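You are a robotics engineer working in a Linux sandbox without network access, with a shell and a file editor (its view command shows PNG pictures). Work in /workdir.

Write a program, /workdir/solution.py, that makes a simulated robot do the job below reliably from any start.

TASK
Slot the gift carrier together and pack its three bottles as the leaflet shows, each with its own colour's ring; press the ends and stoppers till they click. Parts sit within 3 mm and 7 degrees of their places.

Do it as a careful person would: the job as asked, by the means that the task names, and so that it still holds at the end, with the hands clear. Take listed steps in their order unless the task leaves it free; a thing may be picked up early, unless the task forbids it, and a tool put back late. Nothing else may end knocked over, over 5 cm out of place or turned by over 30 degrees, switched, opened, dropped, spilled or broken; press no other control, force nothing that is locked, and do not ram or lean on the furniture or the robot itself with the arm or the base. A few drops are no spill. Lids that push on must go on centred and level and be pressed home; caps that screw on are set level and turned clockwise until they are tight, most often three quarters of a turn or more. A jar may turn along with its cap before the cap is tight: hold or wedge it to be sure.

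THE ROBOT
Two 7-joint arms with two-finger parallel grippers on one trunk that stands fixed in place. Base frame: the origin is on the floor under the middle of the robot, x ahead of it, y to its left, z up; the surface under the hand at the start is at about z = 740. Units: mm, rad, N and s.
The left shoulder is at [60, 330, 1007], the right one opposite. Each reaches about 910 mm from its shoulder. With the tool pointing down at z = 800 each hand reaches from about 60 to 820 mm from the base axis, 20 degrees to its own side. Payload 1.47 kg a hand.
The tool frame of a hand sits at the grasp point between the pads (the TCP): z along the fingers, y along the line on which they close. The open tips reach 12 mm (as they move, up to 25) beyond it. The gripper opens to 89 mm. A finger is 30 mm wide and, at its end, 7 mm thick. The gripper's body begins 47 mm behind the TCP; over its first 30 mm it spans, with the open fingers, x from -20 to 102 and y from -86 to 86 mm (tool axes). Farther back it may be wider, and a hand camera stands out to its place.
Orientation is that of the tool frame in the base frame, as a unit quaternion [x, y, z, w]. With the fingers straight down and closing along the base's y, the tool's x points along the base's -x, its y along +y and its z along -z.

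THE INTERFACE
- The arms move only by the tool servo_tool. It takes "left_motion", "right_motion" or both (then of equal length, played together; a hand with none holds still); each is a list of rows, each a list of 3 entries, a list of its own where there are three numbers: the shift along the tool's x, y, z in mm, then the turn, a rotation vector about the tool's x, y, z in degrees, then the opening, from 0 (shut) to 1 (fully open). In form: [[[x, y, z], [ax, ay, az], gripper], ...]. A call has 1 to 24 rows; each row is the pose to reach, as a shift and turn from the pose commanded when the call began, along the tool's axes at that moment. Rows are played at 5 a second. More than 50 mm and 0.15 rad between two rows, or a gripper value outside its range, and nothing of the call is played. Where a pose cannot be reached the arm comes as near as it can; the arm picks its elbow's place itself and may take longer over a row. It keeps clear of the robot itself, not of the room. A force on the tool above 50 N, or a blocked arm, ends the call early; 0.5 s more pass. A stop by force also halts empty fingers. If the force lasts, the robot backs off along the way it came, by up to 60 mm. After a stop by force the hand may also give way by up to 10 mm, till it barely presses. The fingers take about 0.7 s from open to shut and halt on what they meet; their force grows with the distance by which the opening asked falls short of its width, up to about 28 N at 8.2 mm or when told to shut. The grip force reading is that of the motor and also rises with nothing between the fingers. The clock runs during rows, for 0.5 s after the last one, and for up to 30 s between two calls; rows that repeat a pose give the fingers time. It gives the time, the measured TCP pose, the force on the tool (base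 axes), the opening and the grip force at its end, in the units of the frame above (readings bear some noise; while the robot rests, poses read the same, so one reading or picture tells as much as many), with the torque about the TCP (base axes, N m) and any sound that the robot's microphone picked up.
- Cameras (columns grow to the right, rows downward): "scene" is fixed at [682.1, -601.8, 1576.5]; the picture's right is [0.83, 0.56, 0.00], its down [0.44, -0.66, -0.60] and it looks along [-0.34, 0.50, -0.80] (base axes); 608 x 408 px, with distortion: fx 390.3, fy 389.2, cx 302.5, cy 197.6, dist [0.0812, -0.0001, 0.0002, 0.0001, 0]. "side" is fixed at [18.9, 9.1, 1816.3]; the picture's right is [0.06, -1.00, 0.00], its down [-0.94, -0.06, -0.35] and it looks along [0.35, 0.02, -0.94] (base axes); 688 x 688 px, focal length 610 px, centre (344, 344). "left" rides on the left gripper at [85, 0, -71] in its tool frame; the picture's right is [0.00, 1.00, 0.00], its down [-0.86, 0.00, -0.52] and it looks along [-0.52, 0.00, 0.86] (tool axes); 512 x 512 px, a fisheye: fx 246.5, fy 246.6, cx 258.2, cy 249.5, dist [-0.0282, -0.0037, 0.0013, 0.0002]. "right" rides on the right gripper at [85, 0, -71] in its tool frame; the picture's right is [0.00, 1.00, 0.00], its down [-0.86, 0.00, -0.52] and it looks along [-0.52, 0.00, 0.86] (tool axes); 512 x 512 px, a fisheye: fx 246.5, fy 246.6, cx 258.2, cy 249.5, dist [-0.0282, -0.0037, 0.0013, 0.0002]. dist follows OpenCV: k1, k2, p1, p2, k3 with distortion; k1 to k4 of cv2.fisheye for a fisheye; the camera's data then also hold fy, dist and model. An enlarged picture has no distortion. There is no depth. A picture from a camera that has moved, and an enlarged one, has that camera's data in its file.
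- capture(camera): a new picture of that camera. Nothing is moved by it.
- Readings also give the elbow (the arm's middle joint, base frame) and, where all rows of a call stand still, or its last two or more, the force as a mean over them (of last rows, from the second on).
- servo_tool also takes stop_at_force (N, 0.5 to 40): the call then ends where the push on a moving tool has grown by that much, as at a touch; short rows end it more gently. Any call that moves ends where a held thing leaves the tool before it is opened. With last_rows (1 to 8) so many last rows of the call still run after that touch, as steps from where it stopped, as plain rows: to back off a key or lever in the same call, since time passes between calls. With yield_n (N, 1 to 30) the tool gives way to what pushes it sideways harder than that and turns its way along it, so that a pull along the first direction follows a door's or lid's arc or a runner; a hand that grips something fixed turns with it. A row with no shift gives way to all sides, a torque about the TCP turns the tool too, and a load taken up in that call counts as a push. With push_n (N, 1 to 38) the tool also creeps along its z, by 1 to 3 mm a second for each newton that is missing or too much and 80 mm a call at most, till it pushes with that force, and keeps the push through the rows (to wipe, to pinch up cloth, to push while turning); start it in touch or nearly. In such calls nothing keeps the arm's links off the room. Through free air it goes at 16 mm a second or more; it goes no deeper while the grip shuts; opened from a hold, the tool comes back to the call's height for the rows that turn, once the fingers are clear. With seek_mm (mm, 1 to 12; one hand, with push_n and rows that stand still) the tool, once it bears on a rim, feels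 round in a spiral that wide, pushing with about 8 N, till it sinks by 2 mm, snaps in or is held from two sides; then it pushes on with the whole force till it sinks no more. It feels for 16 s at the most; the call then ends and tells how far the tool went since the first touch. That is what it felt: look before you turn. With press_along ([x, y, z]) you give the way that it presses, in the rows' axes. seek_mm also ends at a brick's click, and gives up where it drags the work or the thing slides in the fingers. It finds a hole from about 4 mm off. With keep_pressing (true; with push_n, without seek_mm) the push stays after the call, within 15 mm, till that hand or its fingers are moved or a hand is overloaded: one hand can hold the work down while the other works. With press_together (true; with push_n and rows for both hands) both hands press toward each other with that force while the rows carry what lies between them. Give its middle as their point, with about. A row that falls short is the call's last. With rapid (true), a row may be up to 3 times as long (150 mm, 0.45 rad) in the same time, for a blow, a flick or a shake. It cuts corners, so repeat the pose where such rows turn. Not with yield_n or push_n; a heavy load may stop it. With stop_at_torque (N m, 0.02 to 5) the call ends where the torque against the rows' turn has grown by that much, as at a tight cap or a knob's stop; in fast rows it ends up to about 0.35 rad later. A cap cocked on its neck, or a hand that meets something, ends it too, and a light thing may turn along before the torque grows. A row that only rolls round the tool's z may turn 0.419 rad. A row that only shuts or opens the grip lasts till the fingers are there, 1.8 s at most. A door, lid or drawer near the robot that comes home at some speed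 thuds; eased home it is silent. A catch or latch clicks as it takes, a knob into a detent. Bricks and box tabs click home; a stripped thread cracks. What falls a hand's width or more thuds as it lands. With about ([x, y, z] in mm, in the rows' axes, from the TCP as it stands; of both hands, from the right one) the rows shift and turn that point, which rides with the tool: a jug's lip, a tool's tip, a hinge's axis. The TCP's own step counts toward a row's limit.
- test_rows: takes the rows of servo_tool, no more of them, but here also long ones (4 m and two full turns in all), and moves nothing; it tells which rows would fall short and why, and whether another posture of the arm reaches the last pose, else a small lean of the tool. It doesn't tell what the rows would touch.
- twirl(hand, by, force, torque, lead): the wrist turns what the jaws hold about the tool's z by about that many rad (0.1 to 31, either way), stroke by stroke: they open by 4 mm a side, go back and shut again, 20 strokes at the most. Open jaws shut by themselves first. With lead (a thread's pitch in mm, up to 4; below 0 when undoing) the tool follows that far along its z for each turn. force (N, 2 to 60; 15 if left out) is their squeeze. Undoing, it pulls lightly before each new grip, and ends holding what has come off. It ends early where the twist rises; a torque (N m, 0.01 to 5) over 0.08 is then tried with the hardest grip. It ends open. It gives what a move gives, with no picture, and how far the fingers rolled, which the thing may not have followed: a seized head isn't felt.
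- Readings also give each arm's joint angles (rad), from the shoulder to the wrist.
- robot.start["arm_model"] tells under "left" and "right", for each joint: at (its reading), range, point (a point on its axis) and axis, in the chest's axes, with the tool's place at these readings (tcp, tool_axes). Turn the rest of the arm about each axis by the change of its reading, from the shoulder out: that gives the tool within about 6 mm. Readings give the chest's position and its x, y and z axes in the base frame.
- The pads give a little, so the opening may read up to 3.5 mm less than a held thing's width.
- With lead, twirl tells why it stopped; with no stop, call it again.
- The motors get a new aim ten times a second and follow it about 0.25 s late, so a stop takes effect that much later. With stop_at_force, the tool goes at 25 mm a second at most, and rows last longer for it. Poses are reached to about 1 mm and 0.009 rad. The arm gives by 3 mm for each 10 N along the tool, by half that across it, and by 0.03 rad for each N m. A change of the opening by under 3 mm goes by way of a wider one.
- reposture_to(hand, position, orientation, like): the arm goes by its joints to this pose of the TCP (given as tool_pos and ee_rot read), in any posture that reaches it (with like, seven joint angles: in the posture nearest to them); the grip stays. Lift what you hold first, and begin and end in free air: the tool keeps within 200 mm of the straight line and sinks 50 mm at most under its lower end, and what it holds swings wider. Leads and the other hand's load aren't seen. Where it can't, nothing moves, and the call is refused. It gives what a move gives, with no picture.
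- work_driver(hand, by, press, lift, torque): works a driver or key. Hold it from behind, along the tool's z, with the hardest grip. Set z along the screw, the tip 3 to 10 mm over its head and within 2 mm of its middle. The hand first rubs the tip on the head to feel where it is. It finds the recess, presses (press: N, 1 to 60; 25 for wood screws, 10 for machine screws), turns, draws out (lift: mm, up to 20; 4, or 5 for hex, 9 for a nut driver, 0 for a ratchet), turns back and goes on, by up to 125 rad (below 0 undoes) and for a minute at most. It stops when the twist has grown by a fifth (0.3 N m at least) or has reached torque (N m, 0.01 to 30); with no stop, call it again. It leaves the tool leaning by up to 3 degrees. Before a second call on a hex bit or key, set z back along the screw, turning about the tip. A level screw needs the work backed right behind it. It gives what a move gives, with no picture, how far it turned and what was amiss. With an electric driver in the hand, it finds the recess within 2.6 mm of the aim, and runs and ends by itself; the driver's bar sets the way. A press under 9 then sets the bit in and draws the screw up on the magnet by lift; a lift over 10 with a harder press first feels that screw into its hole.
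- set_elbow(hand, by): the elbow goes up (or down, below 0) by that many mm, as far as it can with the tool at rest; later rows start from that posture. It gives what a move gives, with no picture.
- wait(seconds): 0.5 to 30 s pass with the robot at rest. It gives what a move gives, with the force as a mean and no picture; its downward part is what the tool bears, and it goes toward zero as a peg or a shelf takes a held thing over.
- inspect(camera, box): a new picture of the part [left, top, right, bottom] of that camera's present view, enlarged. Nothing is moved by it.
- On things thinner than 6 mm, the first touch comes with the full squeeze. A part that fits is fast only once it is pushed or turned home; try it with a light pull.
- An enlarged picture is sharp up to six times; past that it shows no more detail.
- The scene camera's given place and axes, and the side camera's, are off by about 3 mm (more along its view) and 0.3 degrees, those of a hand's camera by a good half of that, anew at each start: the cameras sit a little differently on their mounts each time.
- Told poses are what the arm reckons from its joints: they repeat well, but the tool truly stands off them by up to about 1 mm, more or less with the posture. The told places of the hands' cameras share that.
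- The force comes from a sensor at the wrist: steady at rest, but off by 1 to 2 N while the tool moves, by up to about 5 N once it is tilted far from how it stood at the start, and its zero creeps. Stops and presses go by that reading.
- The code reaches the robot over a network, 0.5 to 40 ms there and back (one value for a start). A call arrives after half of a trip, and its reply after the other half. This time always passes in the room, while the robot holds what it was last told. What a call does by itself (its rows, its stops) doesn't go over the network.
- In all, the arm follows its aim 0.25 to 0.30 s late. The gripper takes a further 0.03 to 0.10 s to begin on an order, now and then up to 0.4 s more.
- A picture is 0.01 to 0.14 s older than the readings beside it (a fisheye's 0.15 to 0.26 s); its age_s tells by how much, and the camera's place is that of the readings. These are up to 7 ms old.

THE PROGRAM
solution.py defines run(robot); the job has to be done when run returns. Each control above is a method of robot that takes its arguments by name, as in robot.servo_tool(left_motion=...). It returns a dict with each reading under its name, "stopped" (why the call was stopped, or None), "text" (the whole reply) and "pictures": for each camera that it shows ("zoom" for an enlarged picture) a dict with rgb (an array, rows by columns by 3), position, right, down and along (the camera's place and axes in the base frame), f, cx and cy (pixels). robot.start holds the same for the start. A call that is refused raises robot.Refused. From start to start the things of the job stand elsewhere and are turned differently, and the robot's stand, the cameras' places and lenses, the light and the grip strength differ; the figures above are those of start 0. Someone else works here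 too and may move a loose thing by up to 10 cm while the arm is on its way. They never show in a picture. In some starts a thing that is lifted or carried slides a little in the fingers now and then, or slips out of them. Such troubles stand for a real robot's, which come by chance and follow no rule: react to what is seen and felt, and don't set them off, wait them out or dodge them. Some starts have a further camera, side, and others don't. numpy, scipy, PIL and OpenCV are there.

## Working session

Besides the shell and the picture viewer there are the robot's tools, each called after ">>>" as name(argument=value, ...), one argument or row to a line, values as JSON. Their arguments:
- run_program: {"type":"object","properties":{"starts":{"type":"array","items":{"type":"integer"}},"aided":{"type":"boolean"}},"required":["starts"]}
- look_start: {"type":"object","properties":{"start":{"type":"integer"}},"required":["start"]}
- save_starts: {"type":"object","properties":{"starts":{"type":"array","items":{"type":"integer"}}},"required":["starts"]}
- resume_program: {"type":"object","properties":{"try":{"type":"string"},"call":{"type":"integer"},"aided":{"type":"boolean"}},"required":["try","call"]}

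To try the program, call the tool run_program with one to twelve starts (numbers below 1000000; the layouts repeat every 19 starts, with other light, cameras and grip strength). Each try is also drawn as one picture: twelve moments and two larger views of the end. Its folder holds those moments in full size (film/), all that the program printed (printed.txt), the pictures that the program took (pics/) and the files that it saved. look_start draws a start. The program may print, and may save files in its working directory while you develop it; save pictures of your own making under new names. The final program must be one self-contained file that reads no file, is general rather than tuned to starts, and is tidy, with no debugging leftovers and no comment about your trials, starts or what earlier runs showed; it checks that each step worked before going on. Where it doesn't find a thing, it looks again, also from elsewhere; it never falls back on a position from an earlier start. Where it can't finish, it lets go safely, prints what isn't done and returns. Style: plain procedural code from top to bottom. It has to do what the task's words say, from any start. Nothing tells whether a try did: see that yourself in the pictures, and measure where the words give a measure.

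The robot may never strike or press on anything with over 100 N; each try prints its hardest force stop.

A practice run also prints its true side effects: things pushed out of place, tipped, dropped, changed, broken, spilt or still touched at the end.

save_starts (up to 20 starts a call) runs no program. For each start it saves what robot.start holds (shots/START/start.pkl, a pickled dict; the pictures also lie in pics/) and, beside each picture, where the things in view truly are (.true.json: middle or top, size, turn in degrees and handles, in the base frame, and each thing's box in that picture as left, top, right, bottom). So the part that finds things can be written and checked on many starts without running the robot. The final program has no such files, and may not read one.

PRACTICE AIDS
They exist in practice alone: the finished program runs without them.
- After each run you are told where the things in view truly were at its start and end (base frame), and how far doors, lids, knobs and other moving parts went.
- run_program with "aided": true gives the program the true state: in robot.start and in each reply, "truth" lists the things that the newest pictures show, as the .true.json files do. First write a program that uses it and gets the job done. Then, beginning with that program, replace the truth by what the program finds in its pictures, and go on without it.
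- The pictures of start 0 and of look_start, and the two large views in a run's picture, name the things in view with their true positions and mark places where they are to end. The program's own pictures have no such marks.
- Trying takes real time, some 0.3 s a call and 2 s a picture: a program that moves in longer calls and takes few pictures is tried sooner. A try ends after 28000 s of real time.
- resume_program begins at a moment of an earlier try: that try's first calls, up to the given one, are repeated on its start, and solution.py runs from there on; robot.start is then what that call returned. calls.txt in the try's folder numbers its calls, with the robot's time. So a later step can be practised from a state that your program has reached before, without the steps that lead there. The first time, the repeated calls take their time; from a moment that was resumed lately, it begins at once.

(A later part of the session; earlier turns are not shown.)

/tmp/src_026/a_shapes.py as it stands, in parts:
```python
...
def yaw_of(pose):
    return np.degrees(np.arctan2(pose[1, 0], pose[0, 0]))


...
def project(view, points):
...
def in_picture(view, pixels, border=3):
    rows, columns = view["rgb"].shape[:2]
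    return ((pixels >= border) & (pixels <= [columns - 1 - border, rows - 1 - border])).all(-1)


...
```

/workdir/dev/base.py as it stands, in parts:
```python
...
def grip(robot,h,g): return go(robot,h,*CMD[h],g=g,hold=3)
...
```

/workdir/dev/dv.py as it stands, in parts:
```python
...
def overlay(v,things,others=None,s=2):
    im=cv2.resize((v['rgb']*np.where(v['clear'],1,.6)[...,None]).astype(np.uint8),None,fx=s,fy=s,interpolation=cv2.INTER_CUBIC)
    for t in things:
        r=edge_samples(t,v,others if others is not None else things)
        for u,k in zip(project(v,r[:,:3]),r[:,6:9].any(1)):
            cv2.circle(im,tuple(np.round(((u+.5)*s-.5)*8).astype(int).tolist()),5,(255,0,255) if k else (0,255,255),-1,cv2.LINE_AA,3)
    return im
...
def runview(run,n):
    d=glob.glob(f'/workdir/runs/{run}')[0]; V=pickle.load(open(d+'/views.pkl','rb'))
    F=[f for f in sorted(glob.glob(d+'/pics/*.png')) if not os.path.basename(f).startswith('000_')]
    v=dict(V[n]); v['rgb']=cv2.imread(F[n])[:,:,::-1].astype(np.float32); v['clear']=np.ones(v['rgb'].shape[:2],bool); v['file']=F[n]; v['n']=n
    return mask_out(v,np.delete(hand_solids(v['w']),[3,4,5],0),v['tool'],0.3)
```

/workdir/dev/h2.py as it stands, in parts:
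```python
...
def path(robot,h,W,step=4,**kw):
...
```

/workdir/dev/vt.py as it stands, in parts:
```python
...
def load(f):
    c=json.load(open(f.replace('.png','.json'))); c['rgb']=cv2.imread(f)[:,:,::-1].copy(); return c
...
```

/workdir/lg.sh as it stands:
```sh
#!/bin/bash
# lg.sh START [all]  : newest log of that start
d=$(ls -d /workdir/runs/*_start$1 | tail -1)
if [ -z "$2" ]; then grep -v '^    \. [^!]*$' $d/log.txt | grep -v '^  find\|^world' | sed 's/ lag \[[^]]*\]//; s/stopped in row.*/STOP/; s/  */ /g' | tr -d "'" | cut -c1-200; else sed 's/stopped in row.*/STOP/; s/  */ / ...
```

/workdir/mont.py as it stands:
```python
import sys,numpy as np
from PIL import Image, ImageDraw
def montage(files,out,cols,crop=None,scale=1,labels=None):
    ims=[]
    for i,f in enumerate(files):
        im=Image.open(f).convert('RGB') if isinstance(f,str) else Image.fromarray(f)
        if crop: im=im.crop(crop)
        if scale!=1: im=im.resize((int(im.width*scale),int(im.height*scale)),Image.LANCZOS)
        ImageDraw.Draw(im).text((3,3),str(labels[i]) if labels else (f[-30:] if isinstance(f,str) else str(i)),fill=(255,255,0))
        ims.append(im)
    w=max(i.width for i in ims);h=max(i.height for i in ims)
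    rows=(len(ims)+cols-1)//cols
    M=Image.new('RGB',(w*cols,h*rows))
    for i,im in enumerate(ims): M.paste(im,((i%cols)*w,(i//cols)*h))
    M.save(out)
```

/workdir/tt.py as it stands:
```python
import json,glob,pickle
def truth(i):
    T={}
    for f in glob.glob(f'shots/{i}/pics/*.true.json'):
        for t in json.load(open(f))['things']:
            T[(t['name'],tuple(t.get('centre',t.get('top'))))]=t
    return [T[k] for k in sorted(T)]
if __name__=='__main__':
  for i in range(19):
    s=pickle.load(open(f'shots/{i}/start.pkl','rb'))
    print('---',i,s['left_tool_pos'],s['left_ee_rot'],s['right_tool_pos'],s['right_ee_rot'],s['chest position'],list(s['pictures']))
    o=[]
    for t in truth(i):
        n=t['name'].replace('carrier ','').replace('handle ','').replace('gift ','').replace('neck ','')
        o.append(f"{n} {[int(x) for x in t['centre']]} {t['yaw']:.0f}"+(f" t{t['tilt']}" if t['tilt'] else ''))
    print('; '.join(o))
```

View /workdir/v/a.png

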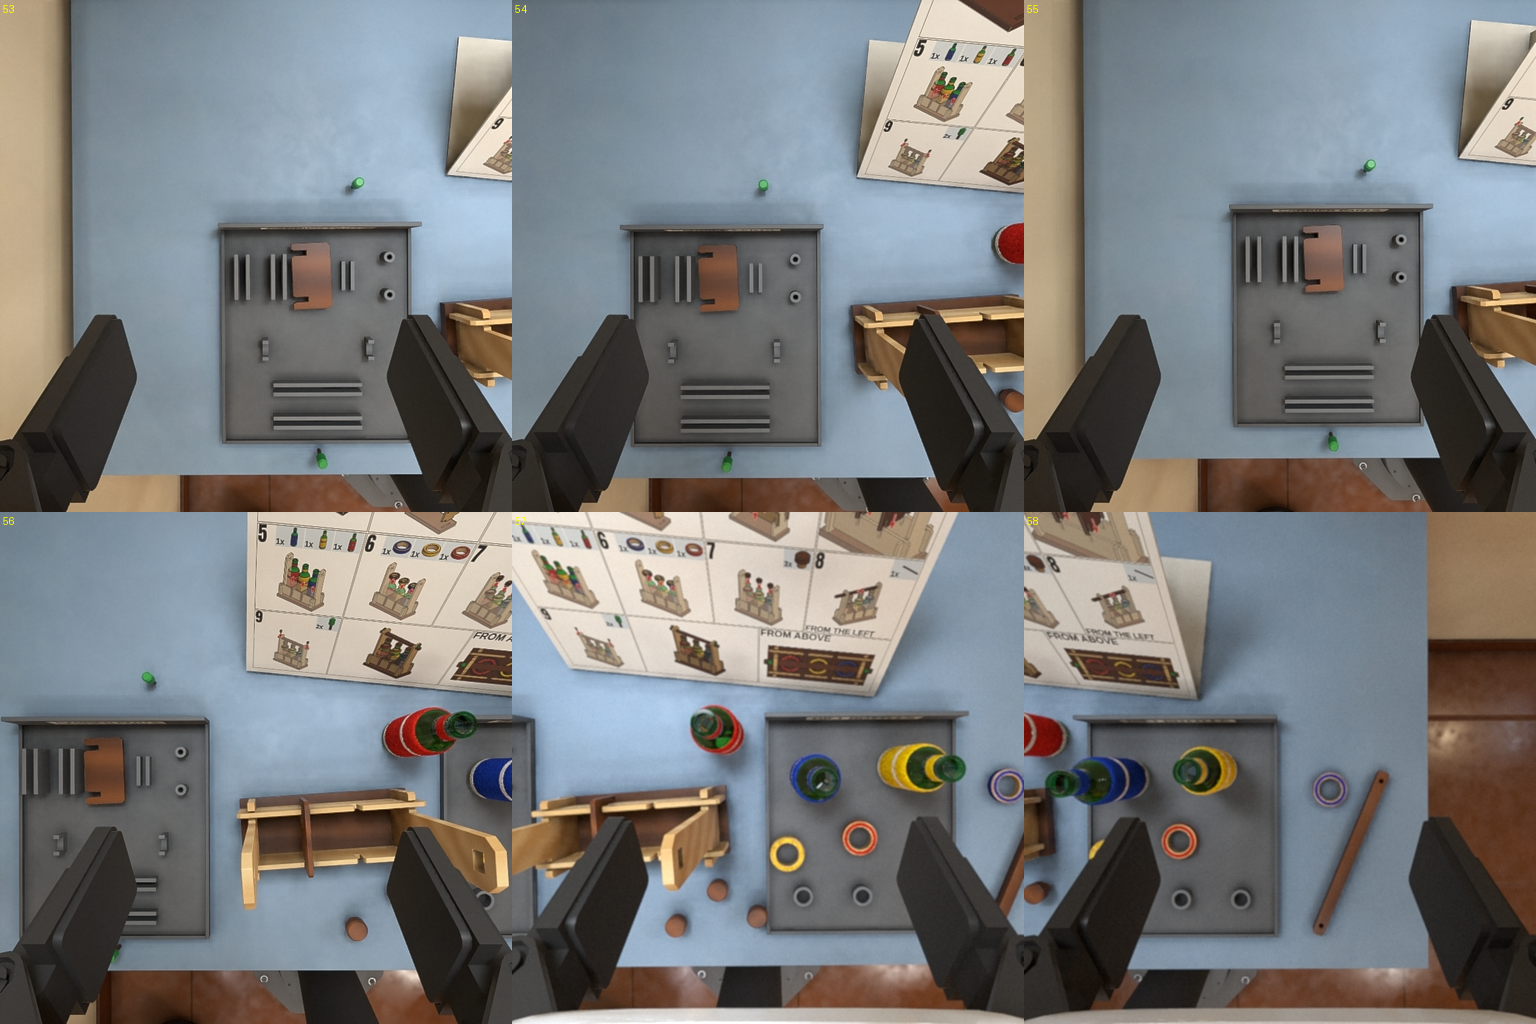

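```bash
cd /workdir && ./lg.sh 45 all | awk '/ASIDE peg/{p=1} p{print; n++} n>22{exit}'; echo ...; ./lg.sh 45 all | awk '/STEP dark bar/{p=1} p{print; n++} n>26{exit}'
```

```text
ASIDE peg (601.2,-127.0,740.8) [ 414.77 -111.78 740. ] {hand: right, tilt: 14, along: 0, turn: 60, opening: 21.0}
 . 613 r n12 [ 601.6 -126.5 1002.9] lag [-0.2 0.1 0.4 -0. -0.1 -0.1] F [ 0.3 0.1 -0.3] w 21.1 g 0.1
 see v72 peg 1 met 0.88 share 0.89 (600.4,-127.1,740.7) [-0.7 -0.1 -0.1 0. -0. 0. ] err [-0.6 -0.1 0.2]
 . 615 r n10 [ 600.5 -126.7 817.4] lag [-0.3 -0.2 -0.3 -0. -0.1 -0.1] F [ 0.5 0. -0.2] w 21.1 g 0.1
 see v73 peg 1 met 0.87 share 0.85 (600.3,-127.3,741.5) [-0.1 -0.1 0.8 0. -0. 0. ] err [-0.7 -0.3 1. ]
 . 617 r n5 force=7 [ 601.2 -126.8 791.8] lag [ 0. 0.6 0.2 -0.1 -0.1 0. ] F [ 0.3 0. -0.1] w 21.1 g 0.0
 . 619 r n4 [ 601.2 -126.8 791.9] lag [ 0.1 0.6 0.1 -0.1 -0.1 0. ] F [ 0.4 0. -0.1] w 12.9 g 24.6
 . 621 r n7 force=20 [ 601.1 -126.7 820.3] lag [ 0.2 0.3 -0.3 -0. -0.1 -0.1] F [ 0.2 0. -0.3] w 12.9 g 23.9
 . 624 r n15 [ 414.8 -111.2 965. ] lag [-0.4 -0.1 0.4 -0. 0.1 -0.1] F [ 0.4 0. -0.2] w 12.9 g 23.6
 . 627 r n8 [ 414.6 -111. 825.2] lag [-0.2 -0.3 0.2 -0. 0.1 -0.1] F [ 0.2 0. -0.2] w 12.9 g 23.9
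 . 628 r n3 [ 415.1 -111.2 804.5] lag [-0.2 0.2 -0.1 -0. 0.1 -0.1] F [ 0.2 -0.4 -0.2] w 12.9 g 24.2
 . 630 r n6 force=4.0 [ 415.4 -111.3 796.9] lag [-0.1 0.5 -0.5 -0. 0.1 -0.1] F [ 0.3 -0.2 -0.3] w 12.9 g 23.7
 feel [0. 0.] [-0.16 -0.56 4.54]
 . 631 r n11 force=2.5 [ 415.4 -111.1 793.1] lag [ 1.5 0.4 -5.9 -0. 0.1 -0.1] F [0.6 0. 0.1] w 12.9 g 24.3 ! STOP
 . 633 r n4 [ 415.4 -111. 793.1] lag [ 0.1 -0. 0. -0. -0. -0. ] F [ 0.4 -0.1 -0.4] w 19.5 g 0.1
 . 634 r n3 [ 415.9 -110.9 817. ] lag [ 0.2 0.5 0.2 -0.2 0. 0.1] F [ 0.3 0. -0.3] w 19.5 g 0.2
STEP red bottle [62.4 0. ] right tilt 14 0 42.0 0.0 7.1 1090
 . 651 r n16 [ 567.8 -261.6 942.6] lag [-0.1 0.3 0.4 0.3 0. -0. ] F [ 0. 0.2 -0.3] w 41.7 g 0.1
 see v75 bottle 1 met 0.79 share 0.92 (572.6,-260.0,744.1) [-1. -0.3 -0. -0. 0. 0. ] err [-1.3 0. -1.9]
 . 652 r n3 [ 566.7 -260.9 934.1] lag [-0.1 -0.6 0.1 0.3 0.1 -0. ] F [ 0.1 0.1 -0.2] w 41.7 g 0.0
 see v76 bottle 1 met 0.86 share 0.93 (572.8,-260.0,744.3) [ 0.1 0. 0.2 -0. 0. 0. ] err [-1.2 0. -1.7]
 . 655 r n6 force=7 [ 567.4 -261.3 899.6] lag [ 0.4 -0.1 -0.1 -0.3 -0.2 -0.1] F [ 0.3 0. -0.3] w 41.7 g 0.1
 . 656 r n4 [ 567.4 -261.3 899.7] lag [ 0.4 -0.1 -0.2 -0.3 -0.2 -0.1] F [ 0.2 0. -0.1] w 26.1 g 24.1
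...
STEP dark bar [0. 0.] right tilt 0 -117 32.0 0 5.3 1467
 . 1022 r n24 [436.4 -63.5 941.3] lag [ 0.2 -0.2 1.4 0. -0.1 0.1] F [ 0.3 0.3 -0.1] w 31.6 g 0.1
 . 1023 r n5 [417.6 -67.6 941.1] lag [ 0.6 -0. 1.6 0.1 0.1 0.2] F [ 0.2 0.1 -0.2] w 31.6 g 0.1
 see v128 bar 1 met 1.03 share 0.96 (427.0,49.0,739.9,-94.7) [-0.6 0.6 -0.1 -0. 0. -0.4] err [ 1. -0. -0.1]
 . 1026 r n8 [416.9 -68.4 791.6] lag [-0.8 -0.4 1.3 0.2 -0.1 0.1] F [ 0.1 0. -0.4] w 31.6 g 0.1
 see v129 bar 1 met 0.98 share 0.96 (426.9,49.0,740.7,-94.9) [-0. -0.1 0.8 -0. -0.1 -0.1] err [0.9 0. 0.7]
 . 1028 r n5 force=7 [418.6 -64.8 775.6] lag [ 2.8 1.4 -7.7 -0.3 0.3 -0.3] F [-0.1 0. -0.4] w 31.6 g 0.1 ! STOP
 . 1029 r n4 [418.9 -64.7 775.8] lag [ 0.1 0.3 -0.2 0. -0. -0. ] F [-0.1 0.1 -0.2] w 31.6 g 0.0
 . 1030 r n2 [416.9 -67.5 794.7] lag [ 0. -0.1 -0.8 0.4 -0.1 0.4] F [ 0. 0.2 -0.4] w 31.6 g 0.1
STEP dark bar [0. 0.] right tilt 0 -117 32.0 0 5.3 1477
 . 1032 r n9 [417.4 -67.5 940. ] lag [ 0.1 0.4 -0.2 0.2 0. -0.2] F [ 0. 0. -0.3] w 31.6 g 0.0
 see v130 bar 1 met 1.03 share 0.96 (426.2,48.7,740.6,-94.6) [ 0.3 -0.7 -0.1 0. 0. 0.3] err [ 0.2 -0.3 0.6]
 . 1035 r n8 [417.3 -68.4 793.3] lag [-0.5 0.4 0.5 0.2 0. 0.1] F [ 0.1 0. -0.2] w 31.6 g 0.0
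 see v131 bar 1 met 1.03 share 0.94 (426.2,48.7,740.5,-94.6) [ 0. -0. -0.1 -0. 0. -0. ] err [ 0.2 -0.3 0.5]
 . 1036 r n5 force=7 [416.8 -68.1 767.7] lag [-0.2 -0. 0. 0.2 0. 0.1] F [ 0. 0.2 -0.3] w 31.6 g 0.1
 . 1038 r n4 [416.7 -68.1 767.6] lag [-0.2 -0.1 0.1 -0.3 -0. 0. ] F [-0.2 0.2 -0.3] w 16.0 g 23.9 ! heard: thud
 . 1040 r n7 force=20 [416.9 -67.8 796.5] lag [ 0.2 0.1 -0.8 -0.2 -0. 0. ] F [ 0.1 0. -0.6] w 16.0 g 24.2
 . 1044 r n14 [ 571.9 -162.4 1009. ] lag [-0. 0.4 -0.5 -0.2 0. 0.2] F [-0.1 0.1 -0.5] w 16.0 g 23.9
 see v133 floor 16 met 0.84 share 1.00 (573.5,14.1,740.1,89.7) [-0.9 -0.5 0.2 -0. 0. 0.2] err [1.5 0.1 0.1]
 held v133 bar [1.08 1.03 0.99 1. ] [ 0. -0.1 -0. 0. 0. -0.1] err [ 0.1 -0.2 1.3]
 . 1046 r n8 [ 571.1 -337.1 1006.2] lag [-0. -0.5 -0.2 0.1 -0.1 0.3] F [ 0.1 0.1 -0.7] w 16.0 g 23.8
 . 1047 r n4 [ 571.1 -337.6 959.2] lag [-0.5 -0.5 -0.2 0.1 -0.1 0.3] F [-0.1 0.1 -0.7] w 16.0 g 24.1
 . 1049 r n3 [ 571.6 -325. 958.6] lag [ 0.1 -0.1 0.4 0.1 -0.1 -0.2] F [ 0.1 0.1 -0.6] w 16.0 g 24.1
 . 1050 r n2 [ 571.6 -325.4 958.5] lag [-0.3 -0.1 0.4 -0.1 0.2 0.1] F [-0.1 0.1 -0.7] w 16.0 g 24.0
 . 1050 r n2 [ 571.7 -324.9 959.5] lag [ 0.3 0. -0.7 0.1 -0.1 -0.1] F [ 0.2 0.2 -0.6] w 16.0 g 24.2
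 . 1052 r n2 [ 571.6 -325. 959.5] lag [ 0.1 -0.1 -0.5 0.1 -0. -0.3] F [ 0. 0.2 -0.7] w 16.0 g 24.0
 . 1053 r n5 force=3.0 [ 571.9 -316.6 959.1] lag [ 0.5 0.2 -0. 0. -0. -0.2] F [-0.2 0.1 -0.3] w 16.0 g 23.7
```

```bash
cd /workdir && python3 - <<'E'
import sys; sys.path.insert(0,'dev')
from dv import *
V=pickle.load(open('runs/026_start45/views.pkl','rb'))
ims=[]
for n in (128,129,130):
    v=runview('026_start45',n); T=V[n]['things']
    ims.append(overlay(v,[t for t in T if t['kind'] in('peg','bar')],T,1))
    print(n,[(t['kind'],t['pose'][:3,3].round(0)) for t in T if t['state']=='loose' and t['kind'] in ('peg','bar','ring','stopper')], yaw_of(v['tool']))
montage(ims,'v/a.png',3,labels=[128,129,130])
E
```

```text
128 [('peg', array([719.,   5., 740.])), ('peg', array([ 415., -112.,  740.])), ('bar', array([427.,  49., 740.]))] 85.54180015686534
129 [('peg', array([719.,   5., 740.])), ('peg', array([ 415., -112.,  740.])), ('bar', array([427.,  49., 741.]))] 85.21818267724126
130 [('peg', array([719.,   5., 740.])), ('peg', array([ 415., -112.,  740.])), ('bar', array([426.,  49., 741.]))] 85.30246231250958
```

View /workdir/v/a.png

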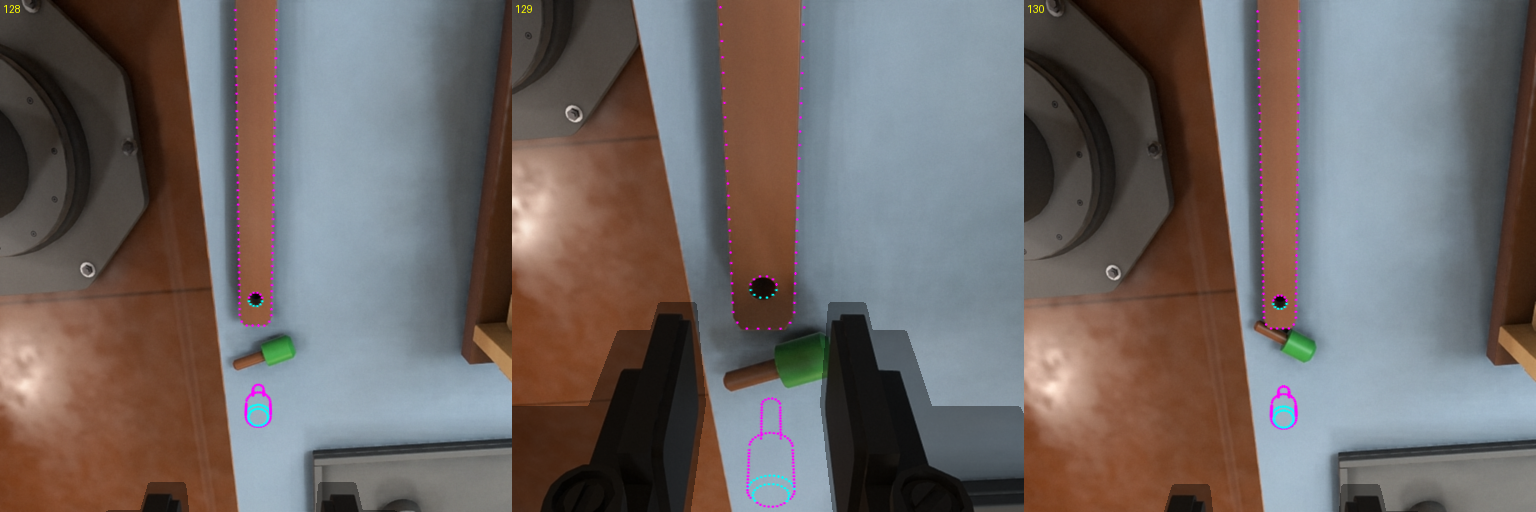

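```bash
cd /workdir && python3 - <<'E'
import sys; sys.path.insert(0,'dev')
from dv import *
V=pickle.load(open('runs/026_start45/views.pkl','rb'))
ims=[];L=[]
for n in range(74,128):
    v=runview('026_start45',n)
    p=project(v,np.array([[418,-100,750.]]))[0]
    if in_picture(v,p[None],20)[0] and v['clear'][int(p[1]),int(p[0])]:
        im=cv2.getRectSubPix(v['rgb'],(120,120),tuple(p)).astype(np.uint8); ims.append(cv2.resize(im,None,fx=2,fy=2)); L.append(n)
print(L)
montage(ims[:12],'v/a.png',6,labels=L)
E
```

```text
[75, 84, 90, 94, 105, 106, 107, 108, 111]
```

View /workdir/v/a.png

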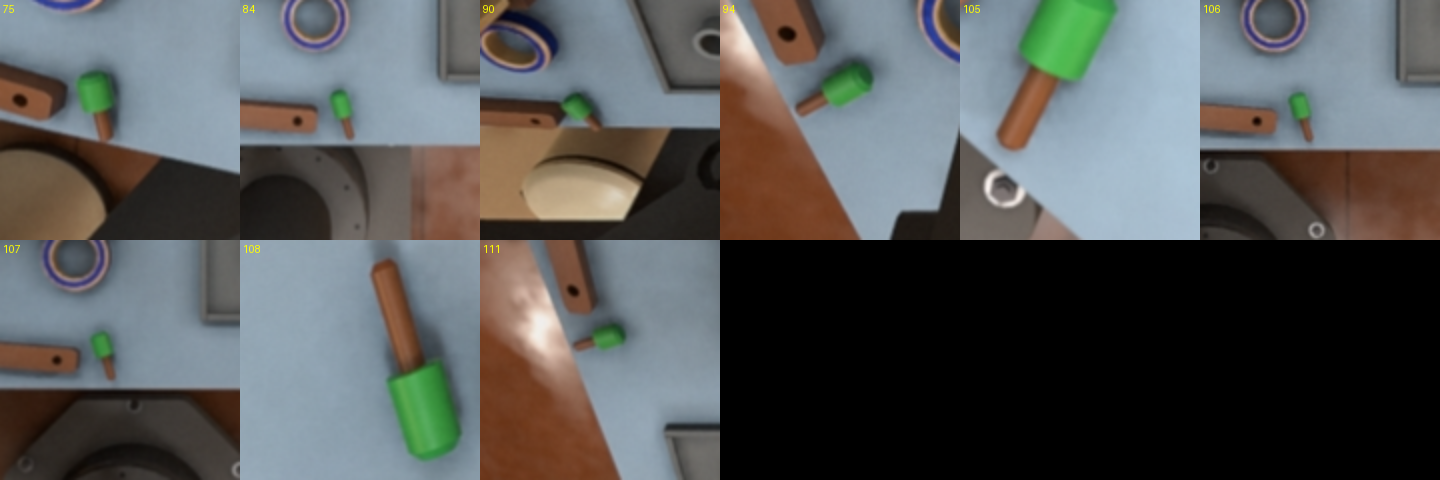

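```bash
cd /workdir && cp -r src dev/keep/src_026
cat dev/ed.py; cat dev/t11.py; cat dev/t8.py | head -40; nproc
```

```text
import re
def sub(f,a,b,n=1):
    s=open('/workdir/src/'+f).read(); assert s.count(a)>=1,(f,a); assert n!=1 or s.count(a)==1,(f,a,s.count(a)); open('/workdir/src/'+f,'w').write(s.replace(a,b))
def fn(f,name,new):
    s=open('/workdir/src/'+f).read(); m=re.search(r'^def '+name+r'\(.*?(?=^\S|\Z)',s[0:],re.S|re.M)
    i=s.index('def '+name+'('); j=re.search(r'\n\n\n|\n*\Z',s[i:]).start()+i
    open('/workdir/src/'+f,'w').write(s[:i]+new.strip('\n')+s[j:] if new.strip() else s[:i]+s[j:].lstrip('\n'))
import sys; sys.path.insert(0,'/workdir/dev')
from t8 import *
import dv
def at(t): return t['pose'][:3,3].round()
def lg(*a):
    if not (a[0]=='STEP' and a[-2]<12): print('  ',*a,flush=True)
dv.log=lg; dv.at=at; dv.T0=time.time()
def pick(c,t,p): c['held'][p['hand']]=t; return True
def put_down(c,h,seat): t=c['held'][h]; t['pose']=seat; c['held'][h]=None; return True
def find_again(c,t): t.update(kind='bar',pose=standing(*t['pose'][:2,3],ground_under(c['things'],t['pose'][:3,3]),yaw_of(t['pose'])))
def push(c,t,way): lg("PUSH",t['kind'],way); t['pose']=shift(*way)@t['pose']; return True
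def bring(c,h,p,seat,gate): t=c['held'][h]; t.update(pose=p['seat'],state='set',seat=seat); c['held'][h]=None; return True
dv.pick=pick; dv.put_down=put_down; dv.find_again=find_again; dv.push=push; dv.bring_and_fit=bring; dv.search_table=lambda *a:0
for i in map(int,sys.argv[1:]):
    c=world(i); c.update(held={},steps=carrier_steps(),rearranged=True,clearings=0); t0=time.time(); print('layout',i)
    build(c); print('   left',len(c['steps']),round(time.time()-t0))
import sys; sys.path.insert(0,'/workdir/dev')
from dv import *
def world(i):
    tb,W=pickle.load(open(f'v/w{i}.pkl','rb')); T=tthings(truth(i))
    W=[t for t in W if t['kind'] in('leaflet','parts tray','bottle tray','stopper')]+[t for t in T if t['kind']!='stopper']
    for t in W:
        if t['kind']=='stopper': stand_on_ground(t,W)
        if t['kind']=='floor' and t['pose'][1,0]<0: t['pose']=t['pose']@turn(z=180)
    return dict(things=W,table=tb,unseen=TABLE)
if __name__=='__main__':
 for i in map(int,sys.argv[1:]):
    c=world(i); W=c['things']; o=[]; t0=time.time(); F=of_kind(W,'floor')[0]
    bar=of_kind(W,'bar')[0]
    if i in(0,1,3,7,18,8): bar['state']='held'
    for k,col,seat in carrier_steps():
        pl=place_on_carrier(W,k,seat); C=[t for t in of_kind(W,k,col) if t['state']=='loose']
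        if not C: bar['pose']=pl['pose']; bar['state']='set'; m=room_maps(c,[bar]); b=min((best_place(m,h,k,grip_pose(k,a,t),pl)[0]+TILTS[t],h[0],t) for h in HANDS for a in(-117,117) for t in TILTS); o.append(f'(bar {b[0]:.0f}{b[1]}{b[2]})'); continue
        P=[(plan_move(c,t,pl),t) for t in C]; G=[p for p in P if p[0]]
        if G: p,t=min(G,key=lambda a:a[0]['cost']); o.append(f"{k[:3]}{p['cost']:.0f}{p['hand'][0]}"+(f"/{p['tilt']}" if p['tilt'] else '')+(f"a{p['along']}" if p['along'] else '')+(f"d{p['drop']:.0f}" if k=='ring' and p['drop']>5 else ''))
        else:
            t=C[0]; m=room_maps(c,[t]); m2=room_maps(c,[t]+pl.get('beside',[]))
            pk=''.join(h[0] for h in HANDS if min(best_pick(m,h,t,grip_pose(k,a,tl))[0] for a in GRIPS[k][2] for tl in TILTS)<99)
            pu=''.join(h[0] for h in HANDS if min(best_place(m2,h,k,grip_pose(k,a,tl),pl)[0] for a in GRIPS[k][2] for tl in TILTS)<99)
            o.append(f'**{k.upper()}[{pk}>{pu}]')
        t['pose']=pl['pose']; t['state']='set'
    print(i,f"{time.time()-t0:.0f}s ({F['pose'][0,3]:.0f},{F['pose'][1,3]:.0f},{yaw_of(F['pose']):.0f})",*o,flush=True)
2
```

```bash
cd /workdir && ls dev; for f in dev/t6.py dev/t7.py dev/t9.py dev/t10.py; do echo "## $f"; head -30 $f; done
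```

```text
base.py
build11.py
c1.py
dv.py
e1.py
e2.py
e3.py
e4.py
e5.py
e6.py
e7.py
e7a.py
ed.py
h2.py
hooks.py
k1.py
keep
m1.py
m2.py
sm.sh
t1.py
t10.py
t11.py
t2.py
t3.py
t4.py
t5.py
t6.py
t7.py
t8.py
t9.py
vt.py
x1.py
## dev/t6.py
import sys; sys.path.insert(0,'/workdir/dev')
from dv import *
for st in map(int,sys.argv[1:]):
    S=survey(st)
    for h in HANDS:
        T=tthings(truth(st%19)); V=calviews(st,h); F=[t for t in T if t['kind']=='floor'][0]; F['base']=740; P0=F['pose'].copy()
        for v in V: v['table']=S[0 if h=='left' else 4]['table']
        def spread(M):
            o=[]
            for v in V:
                f=dict(F,pose=P0); q=measure([f],[dict(v,pose=v['tool']@M)],[t for t in T if t is not F],(3,3,4,.05,.05,1)); o.append(np.r_[untwist(f['pose'])[:3]-P0[:3,3],wrap(yaw_of(f['pose'])-yaw_of(P0)),q])
            o=np.array(o); return f'mean {o.mean(0)} sd {o.std(0)[:4]}'
        a=spread(MOUNT0); t0=time.time(); M=true_mount(MOUNT0,V,[F],T)
        print(st,h[0],a,'->',spread(M),untwist(inverse(MOUNT0)@M))
## dev/t7.py
import sys; sys.path.insert(0,'/workdir/dev')
from dv import *
for st in map(int,sys.argv[1:]):
    V=survey(st); F=survey(st,False); T=tthings(truth(st%19)); t0=time.time(); ALL.clear()
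    tb=table_extent(F); W=[]; find_things(V,tb,W); o=[]; fl={}
    for t in ALL:
        d=[np.linalg.norm(middle_of(u)[0][:2]-middle_of(t)[0][:2]) for u in T if u['kind']==t['kind'] and u['colour']==t['colour']]
        ok=min(d)<8 if t['kind']!='stopper' else t['parts'][0]>.8
        fl.setdefault((t['kind'],ok),[]).append((t['score'],t['parts'],t))
    for k in ('floor','bottle','ring','stopper','peg','bar'):
        g=(max if k in('bar','floor') else min)(fl.get((k,True),[(0,(0,0,0))]),key=lambda a:a[0]); b=max(fl.get((k,False),[(0,(0,0,0))]),key=lambda a:a[0])
        o.append(f"{k[:4]} {g[0]:.2f}/{b[0]:.2f}"+(f"{np.array(g[1])}{np.array(b[1])}" if g[0]-b[0]<.35 or g[0]<LEAST_SCORE[k]+.1 else ''))
    print(st,f'{time.time()-t0:.0f}s',missing_from(W),*o,[round(t['pose'][2,2]) for t in of_kind(W,'bar')],flush=True)
    pickle.dump((tb,W),open(f'v/w{st%19}.pkl','wb'))
    if missing_from(W): montage([overlay(V[i],W,s=1) for i in (0,2,3,4,6,7)],'v/a%d.png'%st,3)
## dev/t9.py
import sys; sys.path.insert(0,'/workdir/dev')
from t8 import *
ims=[]
for i in (7,13,17,9,10,0):
    c=world(i); m=room_maps(c)[0]; im=cv2.applyColorMap(np.clip(np.sqrt(np.maximum(m-740,0))*16,0,255).astype(np.uint8),cv2.COLORMAP_TURBO)
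    ims.append(np.ascontiguousarray(im[100:600,330:880][::-1,::-1,::-1]))
montage(ims,'v/a.png',3,scale=1.1)
## dev/t10.py
import sys; sys.path.insert(0,'/workdir/dev')
from t8 import *
def why(m,h,tool,pts):
    w,e,sp=arm_joints(h,tool); roll=wrap(yaw_of(tool)-bearing_from(h,tool[:3,3]-247*tool[:3,2]))
    return f'[{sp:.0f} r{roll:.0f} c{clearance(m,carry(tool,pts)):.0f} a{clearance(m,arm_points(h,tool)):.0f}]'
for i in (4,7):
    c=world(i); W=c['things']; S=carrier_steps()
    if i==7: of_kind(W,'bar')[0]['state']='held'
    for (k,col,seat),t in zip(S[:2],of_kind(W,'end')): t['pose']=place_on_carrier(W,k,seat)['pose']; t['state']='set'
    for (k,col,seat),t in zip(S[2:4],of_kind(W,'side')):
        pl=place_on_carrier(W,k,seat); m=room_maps(c,[t])
        for a,tl in ((-24,0),(-12,0),(0,0),(-24,14),(0,14),(12,27)):
            g=grip_pose(k,a,tl); print(i,a,tl,'pick',*[why(m,'left',t['pose']@turn(z=r)@g,hand_points(22,6)) for r in(0,180)],'put',*[why(m,'left',pl['pose']@turn(z=r)@g,hand_points(13)) for r in(0,180)])
```

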